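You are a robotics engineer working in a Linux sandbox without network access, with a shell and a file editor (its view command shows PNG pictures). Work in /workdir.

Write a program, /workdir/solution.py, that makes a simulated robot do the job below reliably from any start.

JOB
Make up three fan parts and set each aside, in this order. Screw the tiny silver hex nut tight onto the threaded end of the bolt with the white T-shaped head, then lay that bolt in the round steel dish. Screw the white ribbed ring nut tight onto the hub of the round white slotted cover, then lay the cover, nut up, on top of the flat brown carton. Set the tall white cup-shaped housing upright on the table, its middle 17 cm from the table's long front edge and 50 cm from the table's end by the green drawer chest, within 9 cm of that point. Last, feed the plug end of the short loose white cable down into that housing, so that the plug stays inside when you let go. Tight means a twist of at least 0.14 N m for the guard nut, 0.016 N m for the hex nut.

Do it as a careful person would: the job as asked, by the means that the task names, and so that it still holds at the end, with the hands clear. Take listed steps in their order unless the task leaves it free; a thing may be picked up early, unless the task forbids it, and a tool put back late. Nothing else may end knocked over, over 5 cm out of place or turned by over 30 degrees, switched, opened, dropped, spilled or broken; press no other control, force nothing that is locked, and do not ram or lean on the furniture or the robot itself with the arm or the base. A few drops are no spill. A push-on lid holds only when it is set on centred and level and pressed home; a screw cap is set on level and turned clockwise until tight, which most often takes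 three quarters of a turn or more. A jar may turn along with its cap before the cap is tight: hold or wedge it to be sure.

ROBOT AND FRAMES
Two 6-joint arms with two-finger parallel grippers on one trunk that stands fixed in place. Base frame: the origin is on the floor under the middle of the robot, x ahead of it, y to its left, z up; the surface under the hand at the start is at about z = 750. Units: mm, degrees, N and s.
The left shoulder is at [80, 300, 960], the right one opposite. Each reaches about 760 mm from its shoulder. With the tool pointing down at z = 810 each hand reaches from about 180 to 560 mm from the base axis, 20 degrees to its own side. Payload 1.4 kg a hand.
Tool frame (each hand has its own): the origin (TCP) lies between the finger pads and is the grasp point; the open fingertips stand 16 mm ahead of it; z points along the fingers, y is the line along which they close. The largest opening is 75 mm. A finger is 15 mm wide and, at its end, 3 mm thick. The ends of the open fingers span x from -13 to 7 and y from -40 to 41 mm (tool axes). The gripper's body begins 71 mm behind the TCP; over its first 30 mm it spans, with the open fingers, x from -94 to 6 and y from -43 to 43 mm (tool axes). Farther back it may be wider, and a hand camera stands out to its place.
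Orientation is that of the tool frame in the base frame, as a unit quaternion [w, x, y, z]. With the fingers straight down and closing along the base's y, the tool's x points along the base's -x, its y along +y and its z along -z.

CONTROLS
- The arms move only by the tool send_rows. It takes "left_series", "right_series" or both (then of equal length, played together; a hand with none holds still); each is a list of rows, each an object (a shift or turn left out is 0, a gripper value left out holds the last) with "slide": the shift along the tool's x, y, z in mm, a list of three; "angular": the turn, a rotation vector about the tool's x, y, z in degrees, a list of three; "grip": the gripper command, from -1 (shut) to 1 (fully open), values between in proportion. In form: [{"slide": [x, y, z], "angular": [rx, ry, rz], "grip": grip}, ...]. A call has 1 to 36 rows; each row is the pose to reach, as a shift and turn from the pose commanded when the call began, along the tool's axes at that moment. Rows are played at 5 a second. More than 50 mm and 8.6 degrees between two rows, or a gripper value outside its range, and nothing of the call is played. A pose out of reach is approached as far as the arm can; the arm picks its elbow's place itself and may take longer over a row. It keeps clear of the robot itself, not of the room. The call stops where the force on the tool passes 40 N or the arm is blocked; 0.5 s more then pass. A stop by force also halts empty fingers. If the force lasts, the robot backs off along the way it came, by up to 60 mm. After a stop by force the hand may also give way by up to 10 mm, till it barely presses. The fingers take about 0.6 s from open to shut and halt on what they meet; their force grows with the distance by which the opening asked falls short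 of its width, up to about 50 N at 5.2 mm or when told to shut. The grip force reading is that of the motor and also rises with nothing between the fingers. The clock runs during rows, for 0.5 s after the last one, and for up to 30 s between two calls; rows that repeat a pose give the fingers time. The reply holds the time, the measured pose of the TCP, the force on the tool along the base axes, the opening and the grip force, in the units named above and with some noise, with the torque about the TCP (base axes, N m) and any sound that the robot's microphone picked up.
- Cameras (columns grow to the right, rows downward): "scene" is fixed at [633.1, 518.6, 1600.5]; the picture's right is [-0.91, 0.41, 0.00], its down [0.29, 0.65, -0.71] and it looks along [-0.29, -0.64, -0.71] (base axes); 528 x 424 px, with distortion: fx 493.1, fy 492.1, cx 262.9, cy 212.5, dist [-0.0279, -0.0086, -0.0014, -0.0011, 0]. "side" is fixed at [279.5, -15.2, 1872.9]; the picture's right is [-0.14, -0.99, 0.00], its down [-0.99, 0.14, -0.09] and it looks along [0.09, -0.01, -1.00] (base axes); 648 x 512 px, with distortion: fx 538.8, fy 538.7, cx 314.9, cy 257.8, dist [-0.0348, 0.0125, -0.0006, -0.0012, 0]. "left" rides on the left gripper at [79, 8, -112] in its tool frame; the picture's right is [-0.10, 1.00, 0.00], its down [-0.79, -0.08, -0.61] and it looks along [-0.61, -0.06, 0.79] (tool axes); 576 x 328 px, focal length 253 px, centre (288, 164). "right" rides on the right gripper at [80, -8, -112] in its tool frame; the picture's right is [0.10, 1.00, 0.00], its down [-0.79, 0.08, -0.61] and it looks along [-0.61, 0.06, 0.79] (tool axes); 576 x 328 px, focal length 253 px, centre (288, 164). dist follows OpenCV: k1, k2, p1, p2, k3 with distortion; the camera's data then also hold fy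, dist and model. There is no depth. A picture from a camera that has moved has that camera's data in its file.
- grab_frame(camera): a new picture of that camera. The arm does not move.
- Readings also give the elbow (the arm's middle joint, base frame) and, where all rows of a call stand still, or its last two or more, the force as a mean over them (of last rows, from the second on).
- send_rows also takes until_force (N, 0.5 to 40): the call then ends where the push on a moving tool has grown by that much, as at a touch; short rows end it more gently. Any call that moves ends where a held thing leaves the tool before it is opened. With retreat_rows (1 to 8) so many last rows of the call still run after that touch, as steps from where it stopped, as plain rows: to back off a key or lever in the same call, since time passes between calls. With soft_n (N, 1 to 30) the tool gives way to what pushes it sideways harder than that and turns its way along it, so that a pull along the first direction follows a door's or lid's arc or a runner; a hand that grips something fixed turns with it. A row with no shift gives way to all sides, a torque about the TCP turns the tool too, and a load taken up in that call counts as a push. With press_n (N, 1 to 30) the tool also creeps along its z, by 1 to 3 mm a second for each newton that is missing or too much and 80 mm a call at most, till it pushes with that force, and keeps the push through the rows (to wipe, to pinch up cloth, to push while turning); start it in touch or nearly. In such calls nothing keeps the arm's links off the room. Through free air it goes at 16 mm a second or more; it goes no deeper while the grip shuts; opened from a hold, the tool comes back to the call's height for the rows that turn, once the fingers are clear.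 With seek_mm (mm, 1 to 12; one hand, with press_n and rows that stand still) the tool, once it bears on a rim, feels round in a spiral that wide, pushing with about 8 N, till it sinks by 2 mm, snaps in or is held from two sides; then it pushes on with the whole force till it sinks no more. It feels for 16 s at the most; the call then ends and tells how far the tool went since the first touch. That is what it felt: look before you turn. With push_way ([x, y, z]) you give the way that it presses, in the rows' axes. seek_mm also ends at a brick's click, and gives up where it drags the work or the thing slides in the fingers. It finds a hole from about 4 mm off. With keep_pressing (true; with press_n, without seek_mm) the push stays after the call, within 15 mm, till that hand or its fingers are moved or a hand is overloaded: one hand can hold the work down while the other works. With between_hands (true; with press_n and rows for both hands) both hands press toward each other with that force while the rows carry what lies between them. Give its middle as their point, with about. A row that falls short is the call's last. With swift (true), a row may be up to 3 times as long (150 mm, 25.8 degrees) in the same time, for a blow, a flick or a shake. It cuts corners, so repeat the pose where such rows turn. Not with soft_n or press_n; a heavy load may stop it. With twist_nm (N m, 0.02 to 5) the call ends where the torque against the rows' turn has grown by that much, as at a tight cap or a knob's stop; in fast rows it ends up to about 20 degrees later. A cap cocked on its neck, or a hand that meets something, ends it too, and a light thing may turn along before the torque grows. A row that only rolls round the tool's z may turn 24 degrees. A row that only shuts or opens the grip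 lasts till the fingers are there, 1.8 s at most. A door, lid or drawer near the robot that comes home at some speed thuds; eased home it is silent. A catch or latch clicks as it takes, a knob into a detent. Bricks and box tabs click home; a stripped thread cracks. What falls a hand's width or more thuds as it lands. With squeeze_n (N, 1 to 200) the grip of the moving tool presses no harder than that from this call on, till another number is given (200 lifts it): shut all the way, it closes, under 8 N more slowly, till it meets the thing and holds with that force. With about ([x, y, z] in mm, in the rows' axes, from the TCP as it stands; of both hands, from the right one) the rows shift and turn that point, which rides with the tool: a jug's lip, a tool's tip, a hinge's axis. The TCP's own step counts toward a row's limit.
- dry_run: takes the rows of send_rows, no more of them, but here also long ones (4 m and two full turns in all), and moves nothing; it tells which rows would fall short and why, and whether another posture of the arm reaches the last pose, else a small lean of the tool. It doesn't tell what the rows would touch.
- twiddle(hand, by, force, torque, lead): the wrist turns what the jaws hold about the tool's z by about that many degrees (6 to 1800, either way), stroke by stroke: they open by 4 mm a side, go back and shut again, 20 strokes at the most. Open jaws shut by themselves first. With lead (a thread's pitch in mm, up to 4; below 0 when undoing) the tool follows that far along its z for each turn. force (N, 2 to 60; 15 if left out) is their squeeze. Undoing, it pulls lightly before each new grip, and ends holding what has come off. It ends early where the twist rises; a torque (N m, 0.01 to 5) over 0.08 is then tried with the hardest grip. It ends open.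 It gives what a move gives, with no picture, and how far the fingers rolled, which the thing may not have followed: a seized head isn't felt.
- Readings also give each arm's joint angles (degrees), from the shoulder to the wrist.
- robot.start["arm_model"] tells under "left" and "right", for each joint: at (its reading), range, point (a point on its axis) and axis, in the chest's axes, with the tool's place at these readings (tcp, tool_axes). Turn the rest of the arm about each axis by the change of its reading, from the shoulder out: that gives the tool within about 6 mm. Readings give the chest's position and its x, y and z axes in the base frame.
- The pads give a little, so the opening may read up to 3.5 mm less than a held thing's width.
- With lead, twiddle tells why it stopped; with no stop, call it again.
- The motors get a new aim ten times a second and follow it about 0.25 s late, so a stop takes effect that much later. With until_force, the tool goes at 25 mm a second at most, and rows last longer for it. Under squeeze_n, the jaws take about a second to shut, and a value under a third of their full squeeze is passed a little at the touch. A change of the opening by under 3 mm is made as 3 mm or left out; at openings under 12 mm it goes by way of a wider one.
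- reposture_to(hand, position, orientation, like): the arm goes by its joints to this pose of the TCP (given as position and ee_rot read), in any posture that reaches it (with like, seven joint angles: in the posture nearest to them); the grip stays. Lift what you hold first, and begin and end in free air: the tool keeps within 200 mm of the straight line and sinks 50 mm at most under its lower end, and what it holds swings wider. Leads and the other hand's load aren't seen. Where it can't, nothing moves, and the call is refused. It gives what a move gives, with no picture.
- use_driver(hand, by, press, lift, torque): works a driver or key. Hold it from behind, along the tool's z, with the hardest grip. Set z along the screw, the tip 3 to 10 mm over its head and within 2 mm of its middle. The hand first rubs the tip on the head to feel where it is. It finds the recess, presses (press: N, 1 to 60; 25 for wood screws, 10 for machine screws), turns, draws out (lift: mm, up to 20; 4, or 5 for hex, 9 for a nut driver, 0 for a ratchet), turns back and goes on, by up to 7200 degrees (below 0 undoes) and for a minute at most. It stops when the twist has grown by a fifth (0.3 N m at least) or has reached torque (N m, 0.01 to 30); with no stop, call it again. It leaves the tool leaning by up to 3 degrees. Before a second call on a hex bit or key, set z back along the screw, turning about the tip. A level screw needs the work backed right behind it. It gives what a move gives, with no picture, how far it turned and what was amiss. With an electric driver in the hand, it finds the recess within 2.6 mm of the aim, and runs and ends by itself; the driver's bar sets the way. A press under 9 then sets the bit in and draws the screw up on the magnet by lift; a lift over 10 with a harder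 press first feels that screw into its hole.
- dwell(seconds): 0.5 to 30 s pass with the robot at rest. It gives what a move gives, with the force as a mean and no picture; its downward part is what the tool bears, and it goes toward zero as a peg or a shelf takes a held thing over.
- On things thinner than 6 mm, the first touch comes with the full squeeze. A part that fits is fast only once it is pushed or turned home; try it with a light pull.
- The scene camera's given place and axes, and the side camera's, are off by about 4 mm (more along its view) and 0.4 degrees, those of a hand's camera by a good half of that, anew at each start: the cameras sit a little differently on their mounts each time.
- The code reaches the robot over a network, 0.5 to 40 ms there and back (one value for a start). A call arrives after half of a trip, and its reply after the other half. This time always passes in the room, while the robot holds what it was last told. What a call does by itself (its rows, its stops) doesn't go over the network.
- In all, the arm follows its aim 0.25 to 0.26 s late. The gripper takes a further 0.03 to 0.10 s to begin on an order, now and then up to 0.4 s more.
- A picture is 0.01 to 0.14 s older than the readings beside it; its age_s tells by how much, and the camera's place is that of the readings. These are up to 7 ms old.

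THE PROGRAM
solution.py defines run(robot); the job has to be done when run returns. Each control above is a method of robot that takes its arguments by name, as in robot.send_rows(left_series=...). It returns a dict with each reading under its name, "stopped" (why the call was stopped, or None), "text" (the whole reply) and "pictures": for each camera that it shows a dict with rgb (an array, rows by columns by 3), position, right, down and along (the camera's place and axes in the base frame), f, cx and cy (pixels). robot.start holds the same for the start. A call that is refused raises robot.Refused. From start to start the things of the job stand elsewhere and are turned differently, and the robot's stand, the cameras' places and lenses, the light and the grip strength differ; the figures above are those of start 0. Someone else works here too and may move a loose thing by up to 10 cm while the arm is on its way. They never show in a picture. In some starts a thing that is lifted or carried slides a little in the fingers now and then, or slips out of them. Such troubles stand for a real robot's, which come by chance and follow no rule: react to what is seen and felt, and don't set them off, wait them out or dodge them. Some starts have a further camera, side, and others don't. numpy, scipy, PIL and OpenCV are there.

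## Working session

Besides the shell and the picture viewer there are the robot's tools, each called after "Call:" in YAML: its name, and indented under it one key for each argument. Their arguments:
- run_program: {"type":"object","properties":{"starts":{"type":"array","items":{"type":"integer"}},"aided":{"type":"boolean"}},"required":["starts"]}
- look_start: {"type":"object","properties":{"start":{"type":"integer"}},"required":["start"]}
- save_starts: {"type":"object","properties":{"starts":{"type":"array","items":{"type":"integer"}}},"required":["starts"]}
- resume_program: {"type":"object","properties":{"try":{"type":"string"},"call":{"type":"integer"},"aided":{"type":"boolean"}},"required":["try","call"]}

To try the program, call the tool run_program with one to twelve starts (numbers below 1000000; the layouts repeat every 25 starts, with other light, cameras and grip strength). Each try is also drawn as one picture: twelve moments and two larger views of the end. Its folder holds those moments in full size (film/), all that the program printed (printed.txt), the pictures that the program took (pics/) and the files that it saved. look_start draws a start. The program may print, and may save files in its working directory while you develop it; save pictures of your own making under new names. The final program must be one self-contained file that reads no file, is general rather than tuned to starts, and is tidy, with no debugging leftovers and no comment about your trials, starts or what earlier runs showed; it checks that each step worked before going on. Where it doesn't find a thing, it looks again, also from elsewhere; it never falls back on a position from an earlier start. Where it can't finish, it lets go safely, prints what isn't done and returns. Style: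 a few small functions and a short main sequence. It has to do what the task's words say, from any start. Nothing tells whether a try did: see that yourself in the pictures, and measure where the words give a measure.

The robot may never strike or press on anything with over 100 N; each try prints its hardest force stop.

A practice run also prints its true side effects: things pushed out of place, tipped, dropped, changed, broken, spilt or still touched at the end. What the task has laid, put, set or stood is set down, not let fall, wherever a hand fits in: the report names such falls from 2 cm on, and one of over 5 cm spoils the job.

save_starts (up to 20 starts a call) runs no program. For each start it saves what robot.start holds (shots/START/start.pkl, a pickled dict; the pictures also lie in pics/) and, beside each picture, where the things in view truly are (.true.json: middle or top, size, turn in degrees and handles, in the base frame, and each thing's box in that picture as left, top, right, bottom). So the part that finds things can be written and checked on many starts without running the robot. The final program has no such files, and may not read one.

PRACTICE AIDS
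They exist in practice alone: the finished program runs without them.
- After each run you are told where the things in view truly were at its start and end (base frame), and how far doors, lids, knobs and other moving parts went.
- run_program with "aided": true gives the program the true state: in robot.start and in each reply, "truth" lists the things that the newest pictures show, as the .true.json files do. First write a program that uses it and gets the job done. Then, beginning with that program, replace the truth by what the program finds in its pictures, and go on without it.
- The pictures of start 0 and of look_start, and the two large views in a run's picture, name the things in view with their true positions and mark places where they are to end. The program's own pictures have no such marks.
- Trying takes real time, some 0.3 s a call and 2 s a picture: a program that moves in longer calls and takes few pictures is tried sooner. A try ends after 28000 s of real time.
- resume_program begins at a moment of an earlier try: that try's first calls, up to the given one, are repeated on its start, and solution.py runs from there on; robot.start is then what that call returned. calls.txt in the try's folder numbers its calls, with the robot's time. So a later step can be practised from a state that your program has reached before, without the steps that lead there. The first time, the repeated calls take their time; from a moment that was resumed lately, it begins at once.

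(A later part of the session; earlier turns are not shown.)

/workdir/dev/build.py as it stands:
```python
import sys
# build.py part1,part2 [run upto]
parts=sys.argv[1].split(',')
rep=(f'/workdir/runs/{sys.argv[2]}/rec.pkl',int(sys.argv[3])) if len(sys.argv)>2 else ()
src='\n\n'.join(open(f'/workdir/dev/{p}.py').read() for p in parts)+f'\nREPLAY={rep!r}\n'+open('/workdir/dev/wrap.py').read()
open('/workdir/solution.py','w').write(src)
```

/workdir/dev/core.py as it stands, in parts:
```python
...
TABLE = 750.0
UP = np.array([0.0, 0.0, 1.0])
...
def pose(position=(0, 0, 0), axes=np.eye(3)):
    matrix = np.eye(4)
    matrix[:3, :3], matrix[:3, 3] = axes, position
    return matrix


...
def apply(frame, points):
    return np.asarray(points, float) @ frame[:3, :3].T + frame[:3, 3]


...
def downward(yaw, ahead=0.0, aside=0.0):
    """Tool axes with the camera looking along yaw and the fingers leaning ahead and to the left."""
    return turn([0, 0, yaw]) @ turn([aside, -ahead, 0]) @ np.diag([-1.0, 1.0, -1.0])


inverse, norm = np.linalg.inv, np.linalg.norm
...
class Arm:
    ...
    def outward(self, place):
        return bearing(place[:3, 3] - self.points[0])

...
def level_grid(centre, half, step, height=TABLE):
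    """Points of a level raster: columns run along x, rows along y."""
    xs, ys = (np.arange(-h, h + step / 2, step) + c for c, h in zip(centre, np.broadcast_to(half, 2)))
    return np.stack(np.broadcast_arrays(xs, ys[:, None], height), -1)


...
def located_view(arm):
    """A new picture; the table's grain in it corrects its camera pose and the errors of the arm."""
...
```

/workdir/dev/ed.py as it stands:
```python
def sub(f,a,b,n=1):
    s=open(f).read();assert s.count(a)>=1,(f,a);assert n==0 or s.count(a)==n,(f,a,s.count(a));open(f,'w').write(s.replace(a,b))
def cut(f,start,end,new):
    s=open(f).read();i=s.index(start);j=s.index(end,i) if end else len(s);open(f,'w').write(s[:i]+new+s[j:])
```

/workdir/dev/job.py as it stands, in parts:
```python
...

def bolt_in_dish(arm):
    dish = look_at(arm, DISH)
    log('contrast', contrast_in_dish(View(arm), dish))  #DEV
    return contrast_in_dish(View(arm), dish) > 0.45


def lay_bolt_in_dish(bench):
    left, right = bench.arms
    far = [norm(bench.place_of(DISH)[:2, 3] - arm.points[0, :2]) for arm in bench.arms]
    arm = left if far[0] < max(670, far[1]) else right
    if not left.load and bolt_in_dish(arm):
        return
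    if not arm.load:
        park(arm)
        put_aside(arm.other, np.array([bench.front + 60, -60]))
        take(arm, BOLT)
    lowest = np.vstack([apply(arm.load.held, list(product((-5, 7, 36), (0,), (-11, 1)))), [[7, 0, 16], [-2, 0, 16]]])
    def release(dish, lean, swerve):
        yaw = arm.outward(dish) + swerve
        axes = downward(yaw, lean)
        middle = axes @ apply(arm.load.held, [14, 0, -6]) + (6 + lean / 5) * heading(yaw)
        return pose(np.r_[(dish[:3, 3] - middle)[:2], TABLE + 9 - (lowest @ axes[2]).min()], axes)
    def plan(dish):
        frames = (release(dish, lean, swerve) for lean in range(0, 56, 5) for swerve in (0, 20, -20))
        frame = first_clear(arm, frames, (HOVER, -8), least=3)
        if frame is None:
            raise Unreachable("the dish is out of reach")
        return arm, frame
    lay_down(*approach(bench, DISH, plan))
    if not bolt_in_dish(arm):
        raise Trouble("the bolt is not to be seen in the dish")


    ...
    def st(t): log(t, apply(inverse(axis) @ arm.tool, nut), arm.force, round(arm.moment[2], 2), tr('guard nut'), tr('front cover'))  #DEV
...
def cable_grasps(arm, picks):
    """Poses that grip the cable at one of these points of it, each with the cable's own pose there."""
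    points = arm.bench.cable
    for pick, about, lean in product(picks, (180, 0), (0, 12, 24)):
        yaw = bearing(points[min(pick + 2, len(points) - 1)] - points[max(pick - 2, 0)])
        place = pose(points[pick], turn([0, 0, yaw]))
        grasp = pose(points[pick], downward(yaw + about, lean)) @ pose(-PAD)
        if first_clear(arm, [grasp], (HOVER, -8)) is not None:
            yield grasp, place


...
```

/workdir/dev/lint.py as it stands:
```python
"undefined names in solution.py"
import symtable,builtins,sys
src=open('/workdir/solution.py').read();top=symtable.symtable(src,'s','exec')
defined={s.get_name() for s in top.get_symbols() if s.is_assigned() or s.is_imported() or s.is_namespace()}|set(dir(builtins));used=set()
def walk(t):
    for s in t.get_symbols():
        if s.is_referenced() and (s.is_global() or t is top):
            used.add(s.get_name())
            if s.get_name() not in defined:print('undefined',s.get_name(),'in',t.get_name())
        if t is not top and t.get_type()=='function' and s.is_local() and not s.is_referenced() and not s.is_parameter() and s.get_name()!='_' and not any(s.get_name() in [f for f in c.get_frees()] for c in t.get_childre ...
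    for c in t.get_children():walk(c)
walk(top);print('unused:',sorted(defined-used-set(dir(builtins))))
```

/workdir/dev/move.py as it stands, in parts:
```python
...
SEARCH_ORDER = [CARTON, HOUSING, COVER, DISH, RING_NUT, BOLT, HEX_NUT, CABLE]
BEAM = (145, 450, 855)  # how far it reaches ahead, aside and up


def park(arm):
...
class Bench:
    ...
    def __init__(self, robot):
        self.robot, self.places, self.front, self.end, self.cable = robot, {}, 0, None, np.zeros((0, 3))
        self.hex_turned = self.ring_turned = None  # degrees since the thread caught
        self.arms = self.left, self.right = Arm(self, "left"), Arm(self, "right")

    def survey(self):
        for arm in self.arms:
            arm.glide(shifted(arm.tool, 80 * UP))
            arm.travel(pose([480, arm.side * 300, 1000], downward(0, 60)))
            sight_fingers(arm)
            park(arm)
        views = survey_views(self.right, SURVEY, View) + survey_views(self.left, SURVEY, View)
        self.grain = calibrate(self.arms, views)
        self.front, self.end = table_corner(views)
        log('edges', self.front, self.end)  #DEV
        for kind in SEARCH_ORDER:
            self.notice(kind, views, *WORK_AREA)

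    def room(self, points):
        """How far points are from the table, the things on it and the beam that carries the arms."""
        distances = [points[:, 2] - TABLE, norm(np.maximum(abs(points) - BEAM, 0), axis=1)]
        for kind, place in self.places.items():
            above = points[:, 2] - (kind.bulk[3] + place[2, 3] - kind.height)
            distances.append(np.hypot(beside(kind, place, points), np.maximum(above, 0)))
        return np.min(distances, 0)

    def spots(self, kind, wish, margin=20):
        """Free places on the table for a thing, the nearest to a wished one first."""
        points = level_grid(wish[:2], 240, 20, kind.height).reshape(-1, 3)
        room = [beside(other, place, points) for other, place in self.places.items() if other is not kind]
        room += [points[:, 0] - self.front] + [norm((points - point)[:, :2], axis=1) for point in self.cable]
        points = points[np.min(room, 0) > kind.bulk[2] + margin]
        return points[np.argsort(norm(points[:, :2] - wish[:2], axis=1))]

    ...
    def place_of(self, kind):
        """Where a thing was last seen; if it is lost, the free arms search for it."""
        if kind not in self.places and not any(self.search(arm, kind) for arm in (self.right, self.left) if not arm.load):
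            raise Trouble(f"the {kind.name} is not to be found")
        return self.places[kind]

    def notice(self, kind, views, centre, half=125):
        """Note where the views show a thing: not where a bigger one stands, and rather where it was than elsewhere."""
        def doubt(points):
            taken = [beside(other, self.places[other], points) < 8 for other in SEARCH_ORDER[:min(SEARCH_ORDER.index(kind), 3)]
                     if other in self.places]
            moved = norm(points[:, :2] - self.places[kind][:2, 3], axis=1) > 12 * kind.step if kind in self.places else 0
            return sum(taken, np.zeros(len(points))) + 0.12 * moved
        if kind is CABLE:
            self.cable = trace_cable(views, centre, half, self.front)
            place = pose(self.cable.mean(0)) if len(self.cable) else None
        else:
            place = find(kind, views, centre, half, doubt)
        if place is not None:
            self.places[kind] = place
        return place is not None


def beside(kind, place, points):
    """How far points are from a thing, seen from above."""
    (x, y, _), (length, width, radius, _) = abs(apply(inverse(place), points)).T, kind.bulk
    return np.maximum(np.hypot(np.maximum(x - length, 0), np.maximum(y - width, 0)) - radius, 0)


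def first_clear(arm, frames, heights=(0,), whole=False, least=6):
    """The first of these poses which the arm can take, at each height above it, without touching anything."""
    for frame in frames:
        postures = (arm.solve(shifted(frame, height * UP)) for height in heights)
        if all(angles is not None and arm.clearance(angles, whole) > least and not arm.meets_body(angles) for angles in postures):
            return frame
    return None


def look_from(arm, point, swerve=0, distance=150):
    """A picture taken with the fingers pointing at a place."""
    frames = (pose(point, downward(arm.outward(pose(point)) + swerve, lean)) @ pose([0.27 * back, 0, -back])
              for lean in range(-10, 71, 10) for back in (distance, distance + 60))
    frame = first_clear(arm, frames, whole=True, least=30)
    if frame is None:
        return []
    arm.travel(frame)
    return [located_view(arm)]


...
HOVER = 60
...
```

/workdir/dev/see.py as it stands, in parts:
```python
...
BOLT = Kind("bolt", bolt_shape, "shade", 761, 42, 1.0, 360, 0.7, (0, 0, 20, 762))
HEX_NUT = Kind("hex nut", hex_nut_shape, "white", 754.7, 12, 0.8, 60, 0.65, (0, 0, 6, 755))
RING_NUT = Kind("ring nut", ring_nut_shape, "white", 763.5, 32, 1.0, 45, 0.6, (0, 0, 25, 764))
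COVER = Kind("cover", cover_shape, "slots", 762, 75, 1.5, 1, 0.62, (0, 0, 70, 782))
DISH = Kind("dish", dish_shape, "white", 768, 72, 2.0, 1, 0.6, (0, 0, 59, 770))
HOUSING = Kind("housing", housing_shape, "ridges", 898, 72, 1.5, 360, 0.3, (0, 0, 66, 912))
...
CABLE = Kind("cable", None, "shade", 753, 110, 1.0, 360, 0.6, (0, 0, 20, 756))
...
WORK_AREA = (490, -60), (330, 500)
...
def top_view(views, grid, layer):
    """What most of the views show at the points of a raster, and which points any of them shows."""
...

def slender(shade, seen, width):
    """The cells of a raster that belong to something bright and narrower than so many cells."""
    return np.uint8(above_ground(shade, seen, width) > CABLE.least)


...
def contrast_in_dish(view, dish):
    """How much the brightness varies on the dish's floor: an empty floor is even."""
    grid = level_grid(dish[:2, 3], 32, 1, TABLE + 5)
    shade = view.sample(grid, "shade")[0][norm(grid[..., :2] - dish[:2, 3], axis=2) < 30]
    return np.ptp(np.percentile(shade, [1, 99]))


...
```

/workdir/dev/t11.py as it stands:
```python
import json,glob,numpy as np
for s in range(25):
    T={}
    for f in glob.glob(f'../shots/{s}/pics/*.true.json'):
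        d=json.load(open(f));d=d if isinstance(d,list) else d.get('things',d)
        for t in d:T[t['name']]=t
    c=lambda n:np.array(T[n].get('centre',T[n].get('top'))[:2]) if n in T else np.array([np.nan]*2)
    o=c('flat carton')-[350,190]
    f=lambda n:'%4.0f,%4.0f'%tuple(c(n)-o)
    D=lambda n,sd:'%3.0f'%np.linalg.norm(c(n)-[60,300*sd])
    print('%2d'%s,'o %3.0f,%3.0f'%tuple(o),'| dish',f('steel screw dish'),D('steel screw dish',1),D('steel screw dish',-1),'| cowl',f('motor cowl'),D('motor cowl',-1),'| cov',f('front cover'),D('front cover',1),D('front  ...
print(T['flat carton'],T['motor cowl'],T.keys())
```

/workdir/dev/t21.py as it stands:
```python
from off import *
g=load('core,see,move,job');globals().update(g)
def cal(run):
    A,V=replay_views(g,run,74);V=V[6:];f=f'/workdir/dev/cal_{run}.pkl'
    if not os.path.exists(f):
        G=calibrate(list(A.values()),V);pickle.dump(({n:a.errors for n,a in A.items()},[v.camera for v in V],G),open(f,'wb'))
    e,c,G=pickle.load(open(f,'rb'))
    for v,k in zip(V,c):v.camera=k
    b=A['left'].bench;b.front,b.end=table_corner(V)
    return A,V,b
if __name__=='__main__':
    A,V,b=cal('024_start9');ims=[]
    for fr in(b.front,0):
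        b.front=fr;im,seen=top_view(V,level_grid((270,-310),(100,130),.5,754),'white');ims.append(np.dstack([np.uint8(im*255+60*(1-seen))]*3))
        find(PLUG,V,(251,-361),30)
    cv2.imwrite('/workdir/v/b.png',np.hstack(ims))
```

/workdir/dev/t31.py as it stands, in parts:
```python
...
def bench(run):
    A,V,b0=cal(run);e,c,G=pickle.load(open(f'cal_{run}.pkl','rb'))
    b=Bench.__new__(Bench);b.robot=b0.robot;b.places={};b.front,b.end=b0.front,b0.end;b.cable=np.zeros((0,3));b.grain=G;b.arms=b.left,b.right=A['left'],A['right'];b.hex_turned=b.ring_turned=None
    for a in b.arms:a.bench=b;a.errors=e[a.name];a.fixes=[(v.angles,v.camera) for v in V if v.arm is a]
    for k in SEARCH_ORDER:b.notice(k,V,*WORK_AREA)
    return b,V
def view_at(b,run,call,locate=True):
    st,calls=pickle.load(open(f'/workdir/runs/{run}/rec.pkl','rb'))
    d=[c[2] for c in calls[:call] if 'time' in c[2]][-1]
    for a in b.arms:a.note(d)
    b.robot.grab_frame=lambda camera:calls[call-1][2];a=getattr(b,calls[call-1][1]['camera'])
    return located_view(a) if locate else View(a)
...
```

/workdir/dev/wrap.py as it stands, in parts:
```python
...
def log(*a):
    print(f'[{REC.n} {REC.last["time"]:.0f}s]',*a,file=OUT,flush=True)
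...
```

View /workdir/v/a.png

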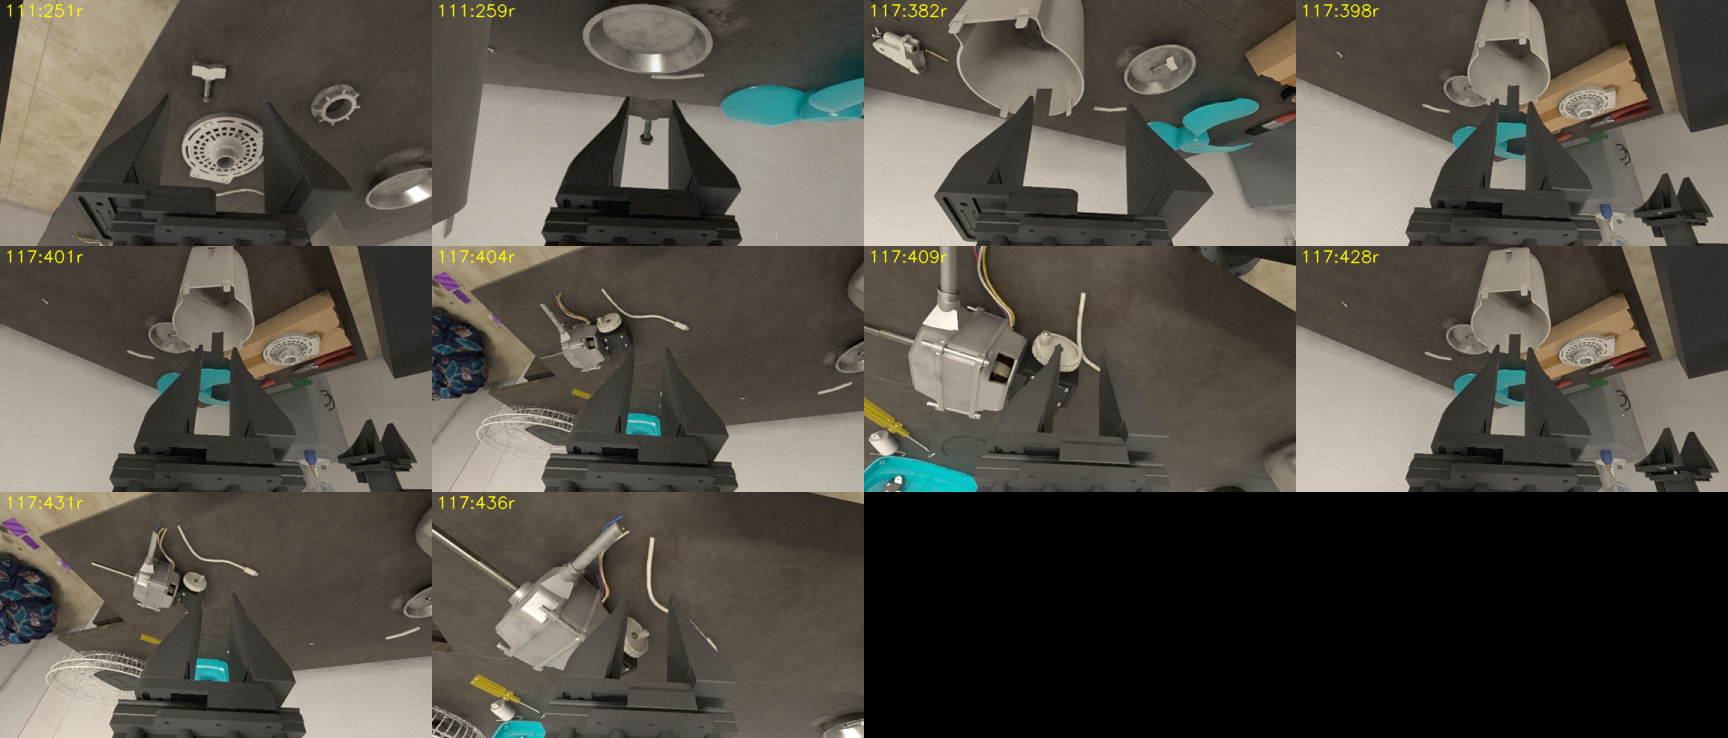

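```bash
cd /workdir/dev; python3 pics.py 029_start111:259,266,286 029_start120:244-246 029_start124:250-254 zoom=1 cols=3 g=0.8; grep -h "dish \[" ../runs/02[6-9]*/out.txt | awk '{printf "%s %s %s; ", $1,$4,$NF}'; python3 t11.py 2>/dev/null | head -30
```

```text
[74 [617.98 0.9; [74 [560.33 0.91; [74 [654.44 0.9; [74 [ 0.89; [74 [554.54 0.9; [74 [621.31 0.92; [74 [562. 0.92; [74 [643.22 0.91; [238 [642.36 0.81; [245 [642.91 0.85; [74 [ 0.88; [241 [ 0.78; [248 [ 0.74; [74 [611.27 0.91; [236 [610.34 0.85; [243 [610.85 0.85; [74 [666.87 0.9; [236 [666.53 0.87; [243 [666.7 0.84; [74 [561.42 0.91; [74 [561.2 0.93; [249 [560.31 0.86; [256 [560.9 0.86; [74 [662.82 0.87; [259 [666.84 0.69; [266 [661.17 0.33; [285 [661.75 0.64; [295 [660.86 0.47; [314 [661.69 0.63; [330 [660.85 0.41; [349 [661.5 0.63; [365 [660.99 0.5; [384 [661.89 0.63; [74 [570.77 0.92; [238 [570.31 0.89; [245 [570.43 0.86; [74 [605.35 0.89; [237 [604.65 0.88; [244 [604.93 0.87; [74 [560.79 0.91; [247 [559.99 0.89; [254 [560.68 0.87; [74 [611.99 0.91; [245 [611.07 0.87; [252 [611.43 0.85;  0 o   0,  0 | dish  570,   0 592 592 | cowl  546,-222 492 | cov  343,-184 561 306 | ring  390, -50 | plug  387,-392 cab  393,-294
 1 o   0, 50 | dish  570,   0 568 619 | cowl  546,-222 503 | cov  359,-170 516 349 | ring  nan, nan | plug  337,-449 cab  401,-374
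 2 o  50,  0 | dish  570,   0 635 635 | cowl  546,-222 542 | cov  296,-174 554 313 | ring  390, -50 | plug  405,-260 cab  337,-238
 3 o 100,100 | dish  570,   0 642 729 | cowl  546,-222 612 | cov  250,-172 472 369 | ring  nan, nan | plug  222,-283 cab  161,-348
 4 o   0,  0 | dish  570,   0 592 592 | cowl  546,-222 492 | cov  351,-208 585 305 | ring  390, -50 | plug  335,-356 cab  392,-280
 5 o  50, 50 | dish  570,   0 613 660 | cowl  546,-222 551 | cov  351,-189 556 377 | ring  390, -50 | plug  229,-215 cab  176,-134
 6 o 150,-50 | dish  555, -58 763 673 | cowl  546,-222 637 | cov  335,-223 713 426 | ring  390, -50 | plug  257,-452 cab  170,-409
 7 o   0,-50 | dish  570,   0 619 568 | cowl  546,-222 487 | cov  327,-188 601 274 | ring  390, -50 | plug  216,-373 cab  235,-469
 8 o  56, 84 | dish  598, -54 652 680 | cowl  590,-206 612 | cov  383,-206 567 419 | ring  nan, nan | plug  245,-243 cab  298,-326
 9 o  50, 50 | dish  570,   0 613 660 | cowl  546,-222 551 | cov  360,-231 595 370 | ring  nan, nan | plug  198,-419 cab  218,-323
10 o  50,  0 | dish  570,   0 635 635 | cowl  546,-222 542 | cov  263,-215 574 267 | ring  390, -50 | plug  394,-388 cab  360,-296
11 o  50, 50 | dish  628, -66 694 680 | cowl  546,-222 551 | cov  338,-192 550 364 | ring  nan, nan | plug  380,-337 cab  438,-262
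12 o 100,-50 | dish  570,   0 703 659 | cowl  546,-222 587 | cov  382,-175 674 429 | ring  390, -50 | plug  285,-441 cab  244,-352
13 o  50,  0 | dish  570,   0 635 635 | cowl  546,-222 542 | cov  311,-186 572 322 | ring  390, -50 | plug  370,-360 cab  422,-276
14 o  50,100 | dish  570,   0 595 688 | cowl  546,-222 565 | cov  340,-173 498 401 | ring  390, -50 | plug  229,-310 cab  176,-229
15 o 100,  0 | dish  570,   0 680 680 | cowl  546,-222 591 | cov  339,-209 635 390 | ring  390, -50 | plug  293,-361 cab  262,-268
16 o 100,100 | dish  570,   0 642 729 | cowl  546,-222 612 | cov  287,-205 521 381 | ring  390, -50 | plug  343,-377 cab  425,-322
17 o   0, 50 | dish  570,   0 568 619 | cowl  546,-222 503 | cov  289,-168 477 293 | ring  nan, nan | plug  380,-398 cab  322,-478
18 o  50, 50 | dish  586, -60 654 645 | cowl  546,-222 551 | cov  306,-242 574 315 | ring  390, -50 | plug  420,-338 cab  424,-436
19 o  50, 50 | dish  570,   0 613 660 | cowl  546,-222 551 | cov  358,-180 553 387 | ring  390, -50 | plug  418,-334 cab  382,-426
20 o  50,100 | dish  570,   0 595 688 | cowl  546,-222 565 | cov  357,-211 538 395 | ring  390, -50 | plug  292,-391 cab  369,-329
21 o 100,  0 | dish  570,   0 680 680 | cowl  546,-222 591 | cov  379,-155 619 443 | ring  390, -50 | plug  295,-384 cab  299,-482
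22 o   0,  0 | dish  570,   0 592 592 | cowl  546,-222 492 | cov  280,-222 566 233 | ring  390, -50 | plug  295,-436 cab  225,-367
23 o 100,  0 | dish  570,   0 680 680 | cowl  546,-222 591 | cov  281,-221 612 331 | ring  390, -50 | plug  348,-332 cab  444,-315
24 o  50, 50 | dish  570,   0 613 660 | cowl  546,-222 551 | cov  265,-194 512 299 | ring  390, -50 | plug  346,-355 cab  251,-331
{'name': 'flat carton', 'centre': [400.0, 240.0, 775.0], 'size': [270.0, 150.0, 50.0], 'yaw': 0.0, 'tilt': 0, 'foot_top_z': [750.0, 800.0], 'box': [78, 0, 315, 212]} {'name': 'motor cowl', 'centre': [596.0, -172.0, 831.0], 'size': [126.0, 119.0, 162.0], 'yaw': -150.0, 'tilt': 0, 'foot_top_z': [750.0, 911.0], 'box': [0, 223, 35, 301]} dict_keys(['wing bolt', 'steel screw dish', 'front cover', 'flat carton', 'motor cowl', "table's front leaf", 'cable plug', 'white cable', 'pliers', 'insulating tape', 'crank wheel', 'fan motor', 'paint brush', 'hex nut', 'swing knob', 'guard nut'])
```

View /workdir/v/a.png

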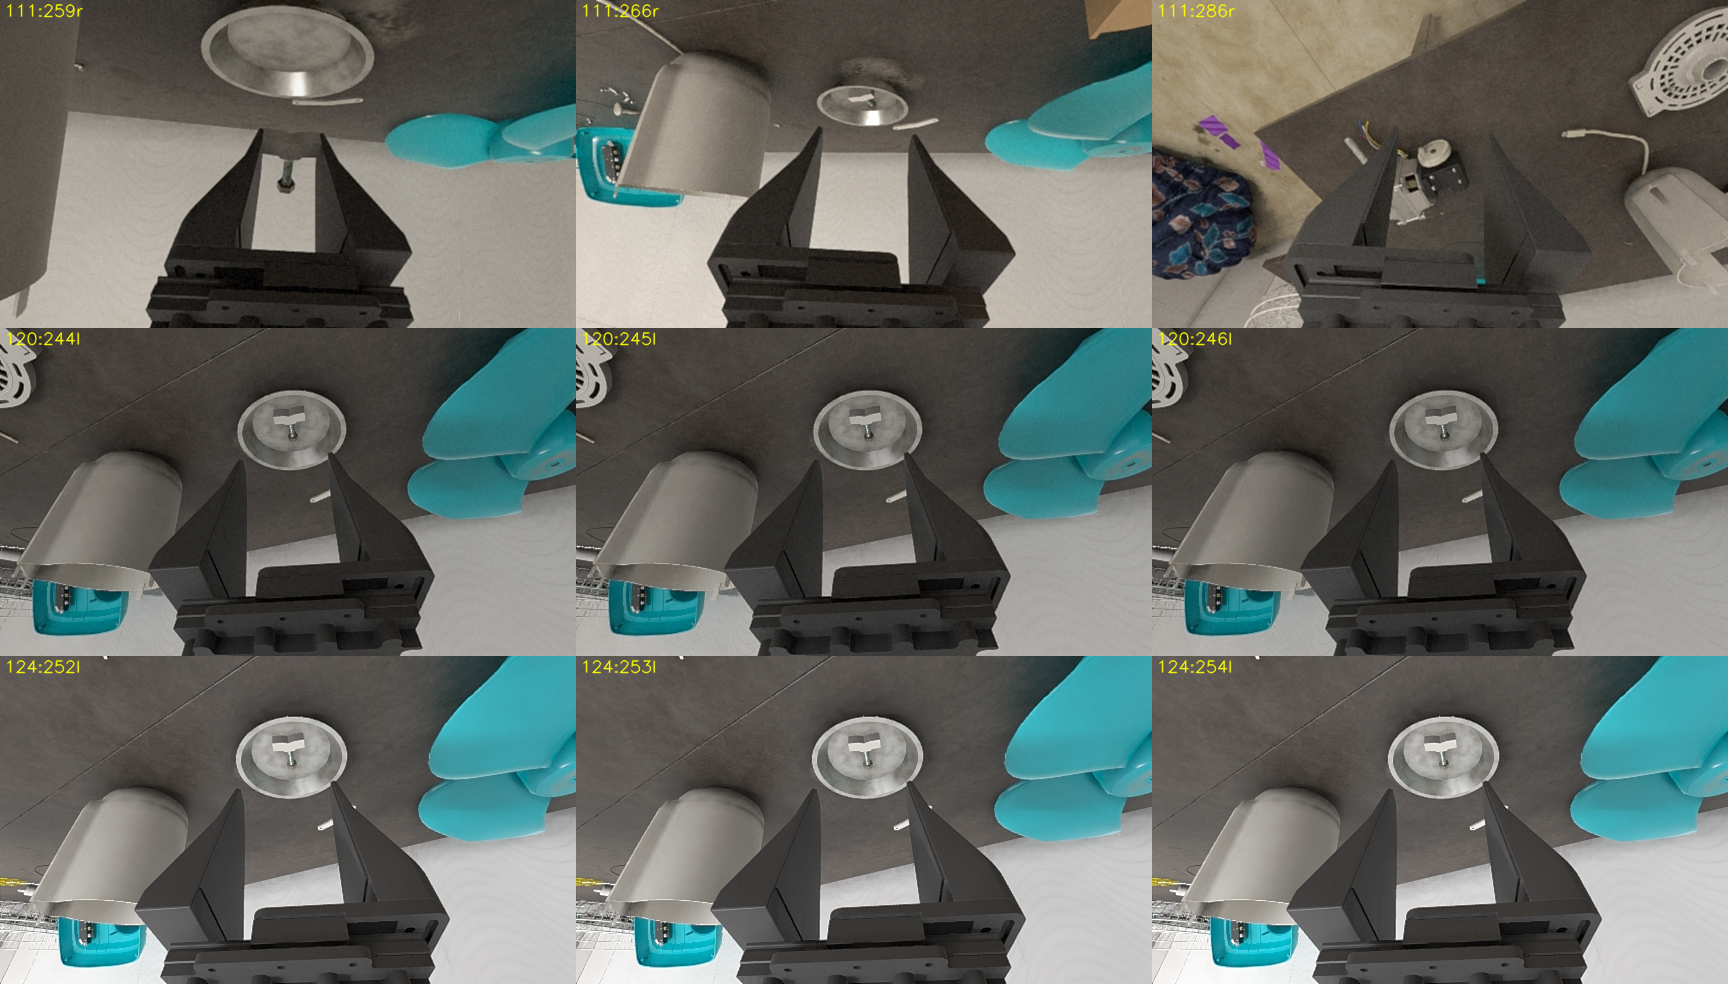

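```bash
cd /workdir/dev; cat > t36.py <<'EOF'
from t31 import *
g['log']=lambda *a:None
ims=[]
for run in sys.argv[1:]:
    b,V=bench(run)
    grid=level_grid(*WORK_AREA,2);grid=level_grid((b.front+300,-150),(300,560),2,TABLE+10)
    im,seen=top_view(V,grid,'shade')
    level=np.median(im[seen>0])
    odd=np.uint8((abs(im-level)>.45)&(seen>0))
    odd=cv2.morphologyEx(odd,cv2.MORPH_OPEN,np.ones((6,6)))
    pic=np.dstack([np.uint8(np.clip((im-level)*100+110,0,255)*seen)]*3);pic[odd>0,2]=255
    ims.append(pic)
cv2.imwrite('/workdir/v/a.png',np.hstack(ims))
EOF
python3 t36.py 029_start117 029_start101 029_start111 029_start120 029_start122 029_start124
```

```text
(no output)
```

View /workdir/v/a.png

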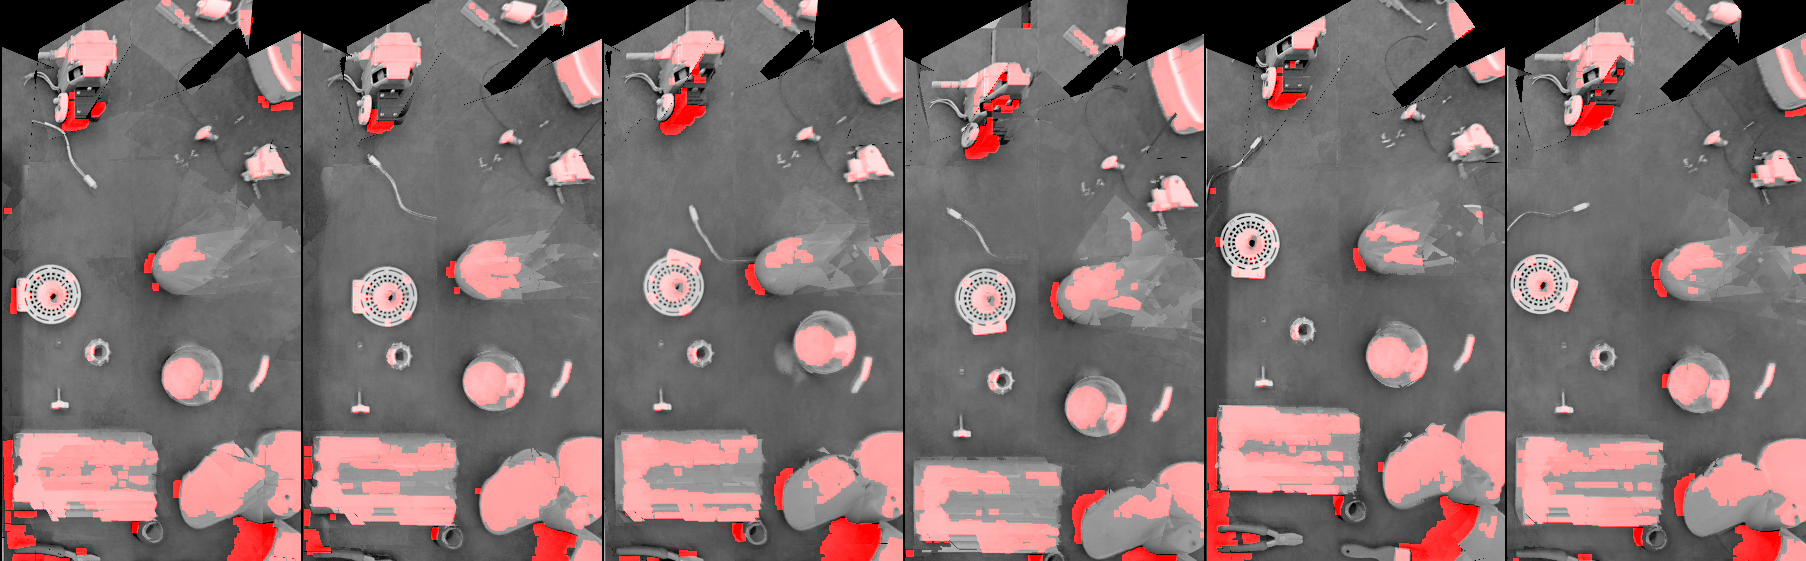

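```bash
cd /workdir/dev; cat > e_4.py <<'EOF'
from ed import *
sub('see.py','''def slender(shade, seen, width):''','''def covered_points(views, front):
    """Points of the table that something bulky covers: it is much brighter or darker than the table."""
    grid = level_grid((front + 300, -100), (280, 600), 2, TABLE + 10)
    shade, seen = top_view(views, grid, "shade")
    covered = np.uint8((abs(shade - np.median(shade[seen > 0])) > 0.45) & (seen > 0))
    return grid[::5, ::5][cv2.morphologyEx(covered, cv2.MORPH_OPEN, np.ones((9, 9)))[::5, ::5] > 0]


def slender(shade, seen, width):''')
sub('move.py','''BEAM = (145, 450, 855)  # how far it reaches ahead, aside and up
''','''BEAM = (145, 450, 855)  # how far it reaches ahead, aside and up
CLUTTER_TOP = TABLE + 80
''')
sub('move.py','''        self.robot, self.places, self.front, self.end, self.cable = robot, {}, 0, None, np.zeros((0, 3))
''','''        self.robot, self.places, self.front, self.end = robot, {}, 0, None
        self.cable = self.clutter = np.zeros((0, 3))  # points of the cable, and of things that are no part of the job
''')
sub('move.py','''        log('edges', self.front, self.end)  #DEV
''','''        log('edges', self.front, self.end)  #DEV
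        self.clutter = covered_points(views, self.front)
''')
sub('move.py','''        distances = [points[:, 2] - TABLE, norm(np.maximum(abs(points) - BEAM, 0), axis=1)]
''','''        distances = [points[:, 2] - TABLE, norm(np.maximum(abs(points) - BEAM, 0), axis=1),
                     np.hypot(nearest(points, self.clutter), np.maximum(points[:, 2] - CLUTTER_TOP, 0))]
''')
sub('move.py','''        room += [points[:, 0] - self.front] + [norm((points - point)[:, :2], axis=1) for point in self.cable]
''','''        room += [points[:, 0] - self.front, nearest(points, self.cable), nearest(points, self.clutter)]
''')
sub('move.py','''            self.places[kind] = place
        return place is not None
''','''            self.places[kind] = place
            self.clutter = self.clutter[beside(kind, place, self.clutter) > (0 if kind is CABLE else 70)]
        return place is not None
''')
sub('move.py','''def first_clear(''','''def nearest(points, others):
    return cdist(points[:, :2], others[:, :2]).min(1, initial=999)


def first_clear(''')
sub('move.py','''    frames = (pose(point, downward(arm.outward(pose(point)) + swerve, lean)) @ pose([0.27 * back, 0, -back])
              for lean in range(-10, 71, 10) for back in (distance, distance + 60))
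    frame = first_clear(arm, frames, whole=True, least=30)
''','''    frames = (pose(point, downward(arm.outward(pose(point)) + swerve, lean)) @ pose([np.interp(lean, [20, 40], [0.27, -0.07]) * back, 0, -back])
              for lean in range(-10, 71, 10) for back in (distance, distance + 60))
    frame = first_clear(arm, frames, whole=True, least=22)
''')
sub('job.py','''        if first_clear(arm, [grasp], (HOVER, -8)) is not None:
''','''        if arm.bench.room(apply(grasp, arm.FINGERS[2:, :3])) > 45 and first_clear(arm, [grasp], (HOVER, -8)) is not None:
''')
cut('job.py','def bolt_in_dish(arm):','def lay_bolt_in_dish','''def bolt_in_dish(arm):
    """Look into the dish from where the hand is, or else from elsewhere."""
    bench, point = arm.bench, arm.bench.place_of(DISH)[:3, 3]
    for swerve in (None, 0, 30, -30):
        for view in [located_view(arm)] if swerve is None else look_from(arm, point, swerve):
            if bench.notice(DISH, [view], point) and contrast_in_dish(view, bench.places[DISH]) > 0.6:
                log('contrast', contrast_in_dish(view, bench.places[DISH]))  #DEV
                return True
    return False


''')
sub('t31.py','b.cable=np.zeros((0,3));','b.cable=np.zeros((0,3));b.clutter=covered_points(V,b.front);b.robot.dry_run=lambda **k:{"text":""};')
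EOF
python3 e_4.py; cat > t37.py <<'EOF'
from t31 import *
import re
g['log']=lambda *a:None
for run in sys.argv[1:]:
    b,V=bench(run);L=open(f'/workdir/runs/{run}/out.txt').read()
    out=[]
    for m in [m for m in re.findall(r'\[(\d+) \d+s\] dish \[',L) if int(m)>74][:2]:
        v=view_at(b,run,int(m));ok=b.notice(DISH,[v],b.places[DISH][:3,3]);out.append((m,ok,round(float(contrast_in_dish(v,b.places[DISH])),2)))
    p=b.places[DISH][:3,3];st=[]
    for a in b.arms:
        def trav(f):
            c=(f@a.mount)[:3,3];st.append((a.name[0],round((c[2]-p[2])/norm(c-p),2)))
        a.travel=trav;lv=g['located_view'];g['located_view']=lambda a:None
        for s in(0,30,-30):look_from(a,p,s)
        g['located_view']=lv
    for k in(COVER,RING_NUT,BOLT,HEX_NUT):b.places.pop(k,None)
    b.places[HOUSING]=pose([b.front+170,b.end-500,898]);n=len(b.cable)
    print(run,out,st,'clutter',len(b.clutter),'cable',n,nearest(b.cable[-6:-5],b.clutter).round(),len(list(cable_grasps(b.right,[n-6]))),len(list(cable_grasps(b.right,range(3,min(n,19),3)))))
EOF
python3 t37.py 029_start117 029_start101 029_start111 029_start120 029_start122 029_start124 028_start108 028_start113 028_start116 027_start6 027_start7 027_start3 027_start9 025_start19 025_start14 | sed 's/np.float64//g'
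```

```text
029_start117 [('238', True, 0.25), ('245', True, 1.15)] [('l', (0.71)), ('l', (0.71)), ('l', (0.71)), ('r', (0.71)), ('r', (0.68)), ('r', (0.65))] clutter 570 cable 41 [43.] 0 21
029_start101 [('249', True, 0.22), ('256', True, 1.16)] [('l', (0.71)), ('l', (0.71)), ('l', (0.71)), ('r', (0.71)), ('r', (0.68)), ('r', (0.73))] clutter 647 cable 42 [191.] 3 19
029_start111 [('259', True, 0.35), ('266', False, 1.4)] [('l', (0.57)), ('l', (0.62)), ('l', (0.42)), ('r', (0.58))] clutter 593 cable 40 [277.] 3 21
029_start120 [('237', True, 0.25), ('244', True, 1.16)] [('l', (0.71)), ('l', (0.71)), ('l', (0.71)), ('r', (0.68)), ('r', (0.62)), ('r', (0.58))] clutter 474 cable 41 [213.] 3 18
029_start122 [('247', True, 0.21), ('254', True, 1.37)] [('l', (0.71)), ('l', (0.71)), ('l', (0.71)), ('r', (0.71)), ('r', (0.71)), ('r', (0.71))] clutter 497 cable 32 [187.] 0 10
029_start124 [('245', True, 0.22), ('252', True, 1.06)] [('l', (0.71)), ('l', (0.73)), ('l', (0.71)), ('r', (0.65)), ('r', (0.63)), ('r', (0.58))] clutter 545 cable 38 [210.] 2 18
028_start108 [('238', True, 0.3), ('245', True, 1.14)] [('l', (0.64)), ('l', (0.57)), ('l', (0.57)), ('r', (0.68)), ('r', (0.57))] clutter 578 cable 41 [119.] 6 31
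028_start113 [('236', True, 0.27), ('243', True, 1.09)] [('l', (0.73)), ('l', (0.65)), ('l', (0.65)), ('r', (0.73)), ('r', (0.68)), ('r', (0.64))] clutter 551 cable 42 [285.] 3 24
028_start116 [('236', True, 0.27), ('243', True, 1.16)] [('l', (0.64)), ('l', (0.68)), ('l', (0.68)), ('r', (0.63)), ('r', (0.43))] clutter 609 cable 41 [152.] 2 18
027_start6 [] [('l', (0.42)), ('l', (0.26)), ('l', (0.32)), ('r', (0.64)), ('r', (0.58))] clutter 614 cable 19 [130.] 3 16
027_start7 [] [('l', (0.71)), ('l', (0.73)), ('l', (0.73)), ('r', (0.71)), ('r', (0.71)), ('r', (0.71))] clutter 549 cable 42 [84.] 3 4
027_start3 [] [('l', (0.64)), ('l', (0.64)), ('l', (0.64)), ('r', (0.62)), ('r', (0.43))] clutter 624 cable 12 [233.] 3 9
027_start9 [] [('l', (0.73)), ('l', (0.64)), ('l', (0.64)), ('r', (0.65)), ('r', (0.68)), ('r', (0.58))] clutter 536 cable 36 [244.] 3 36
025_start19 [('245', True, 0.28), ('252', True, 1.21)] [('l', (0.73)), ('l', (0.65)), ('l', (0.65)), ('r', (0.68)), ('r', (0.63)), ('r', (0.58))] clutter 648 cable 41 [30.] 1 25
025_start14 [('244', True, 0.23), ('251', True, 0.96)] [('l', (0.71)), ('l', (0.71)), ('l', (0.71)), ('r', (0.68)), ('r', (0.63)), ('r', (0.63))] clutter 528 cable 17 [256.] 6 29
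```

```bash
cd /workdir/dev; cat > e_5.py <<'EOF'
from ed import *
sub('job.py','''        if arm.bench.room(apply(grasp, arm.FINGERS[2:, :3])) > 45 and first_clear(arm, [grasp], (HOVER, -8)) is not None:
''','''        fingers = apply(grasp, [[0, 0, 0], [0, 0, -42], [-40, 0, -42]]) * [1, 1, 0] + (TABLE + 55) * UP
        if arm.bench.room(fingers).min() > 48 and first_clear(arm, [grasp], (HOVER, -8)) is not None:
''')
EOF
python3 e_5.py; python3 t37.py 029_start117 025_start19 027_start7 029_start111| sed 's/.*clutter//'; python3 build.py core,see,move,job; python3 lint.py | tail -3
```

```text
 570 cable 41 [43.] 0 17
 648 cable 41 [30.] 0 25
 549 cable 42 [84.] 3 1
 593 cable 40 [277.] 3 21
unused local along in centre_line
unused local k in call
unused: ['layout', 'os', 'time', 'zlib']
```

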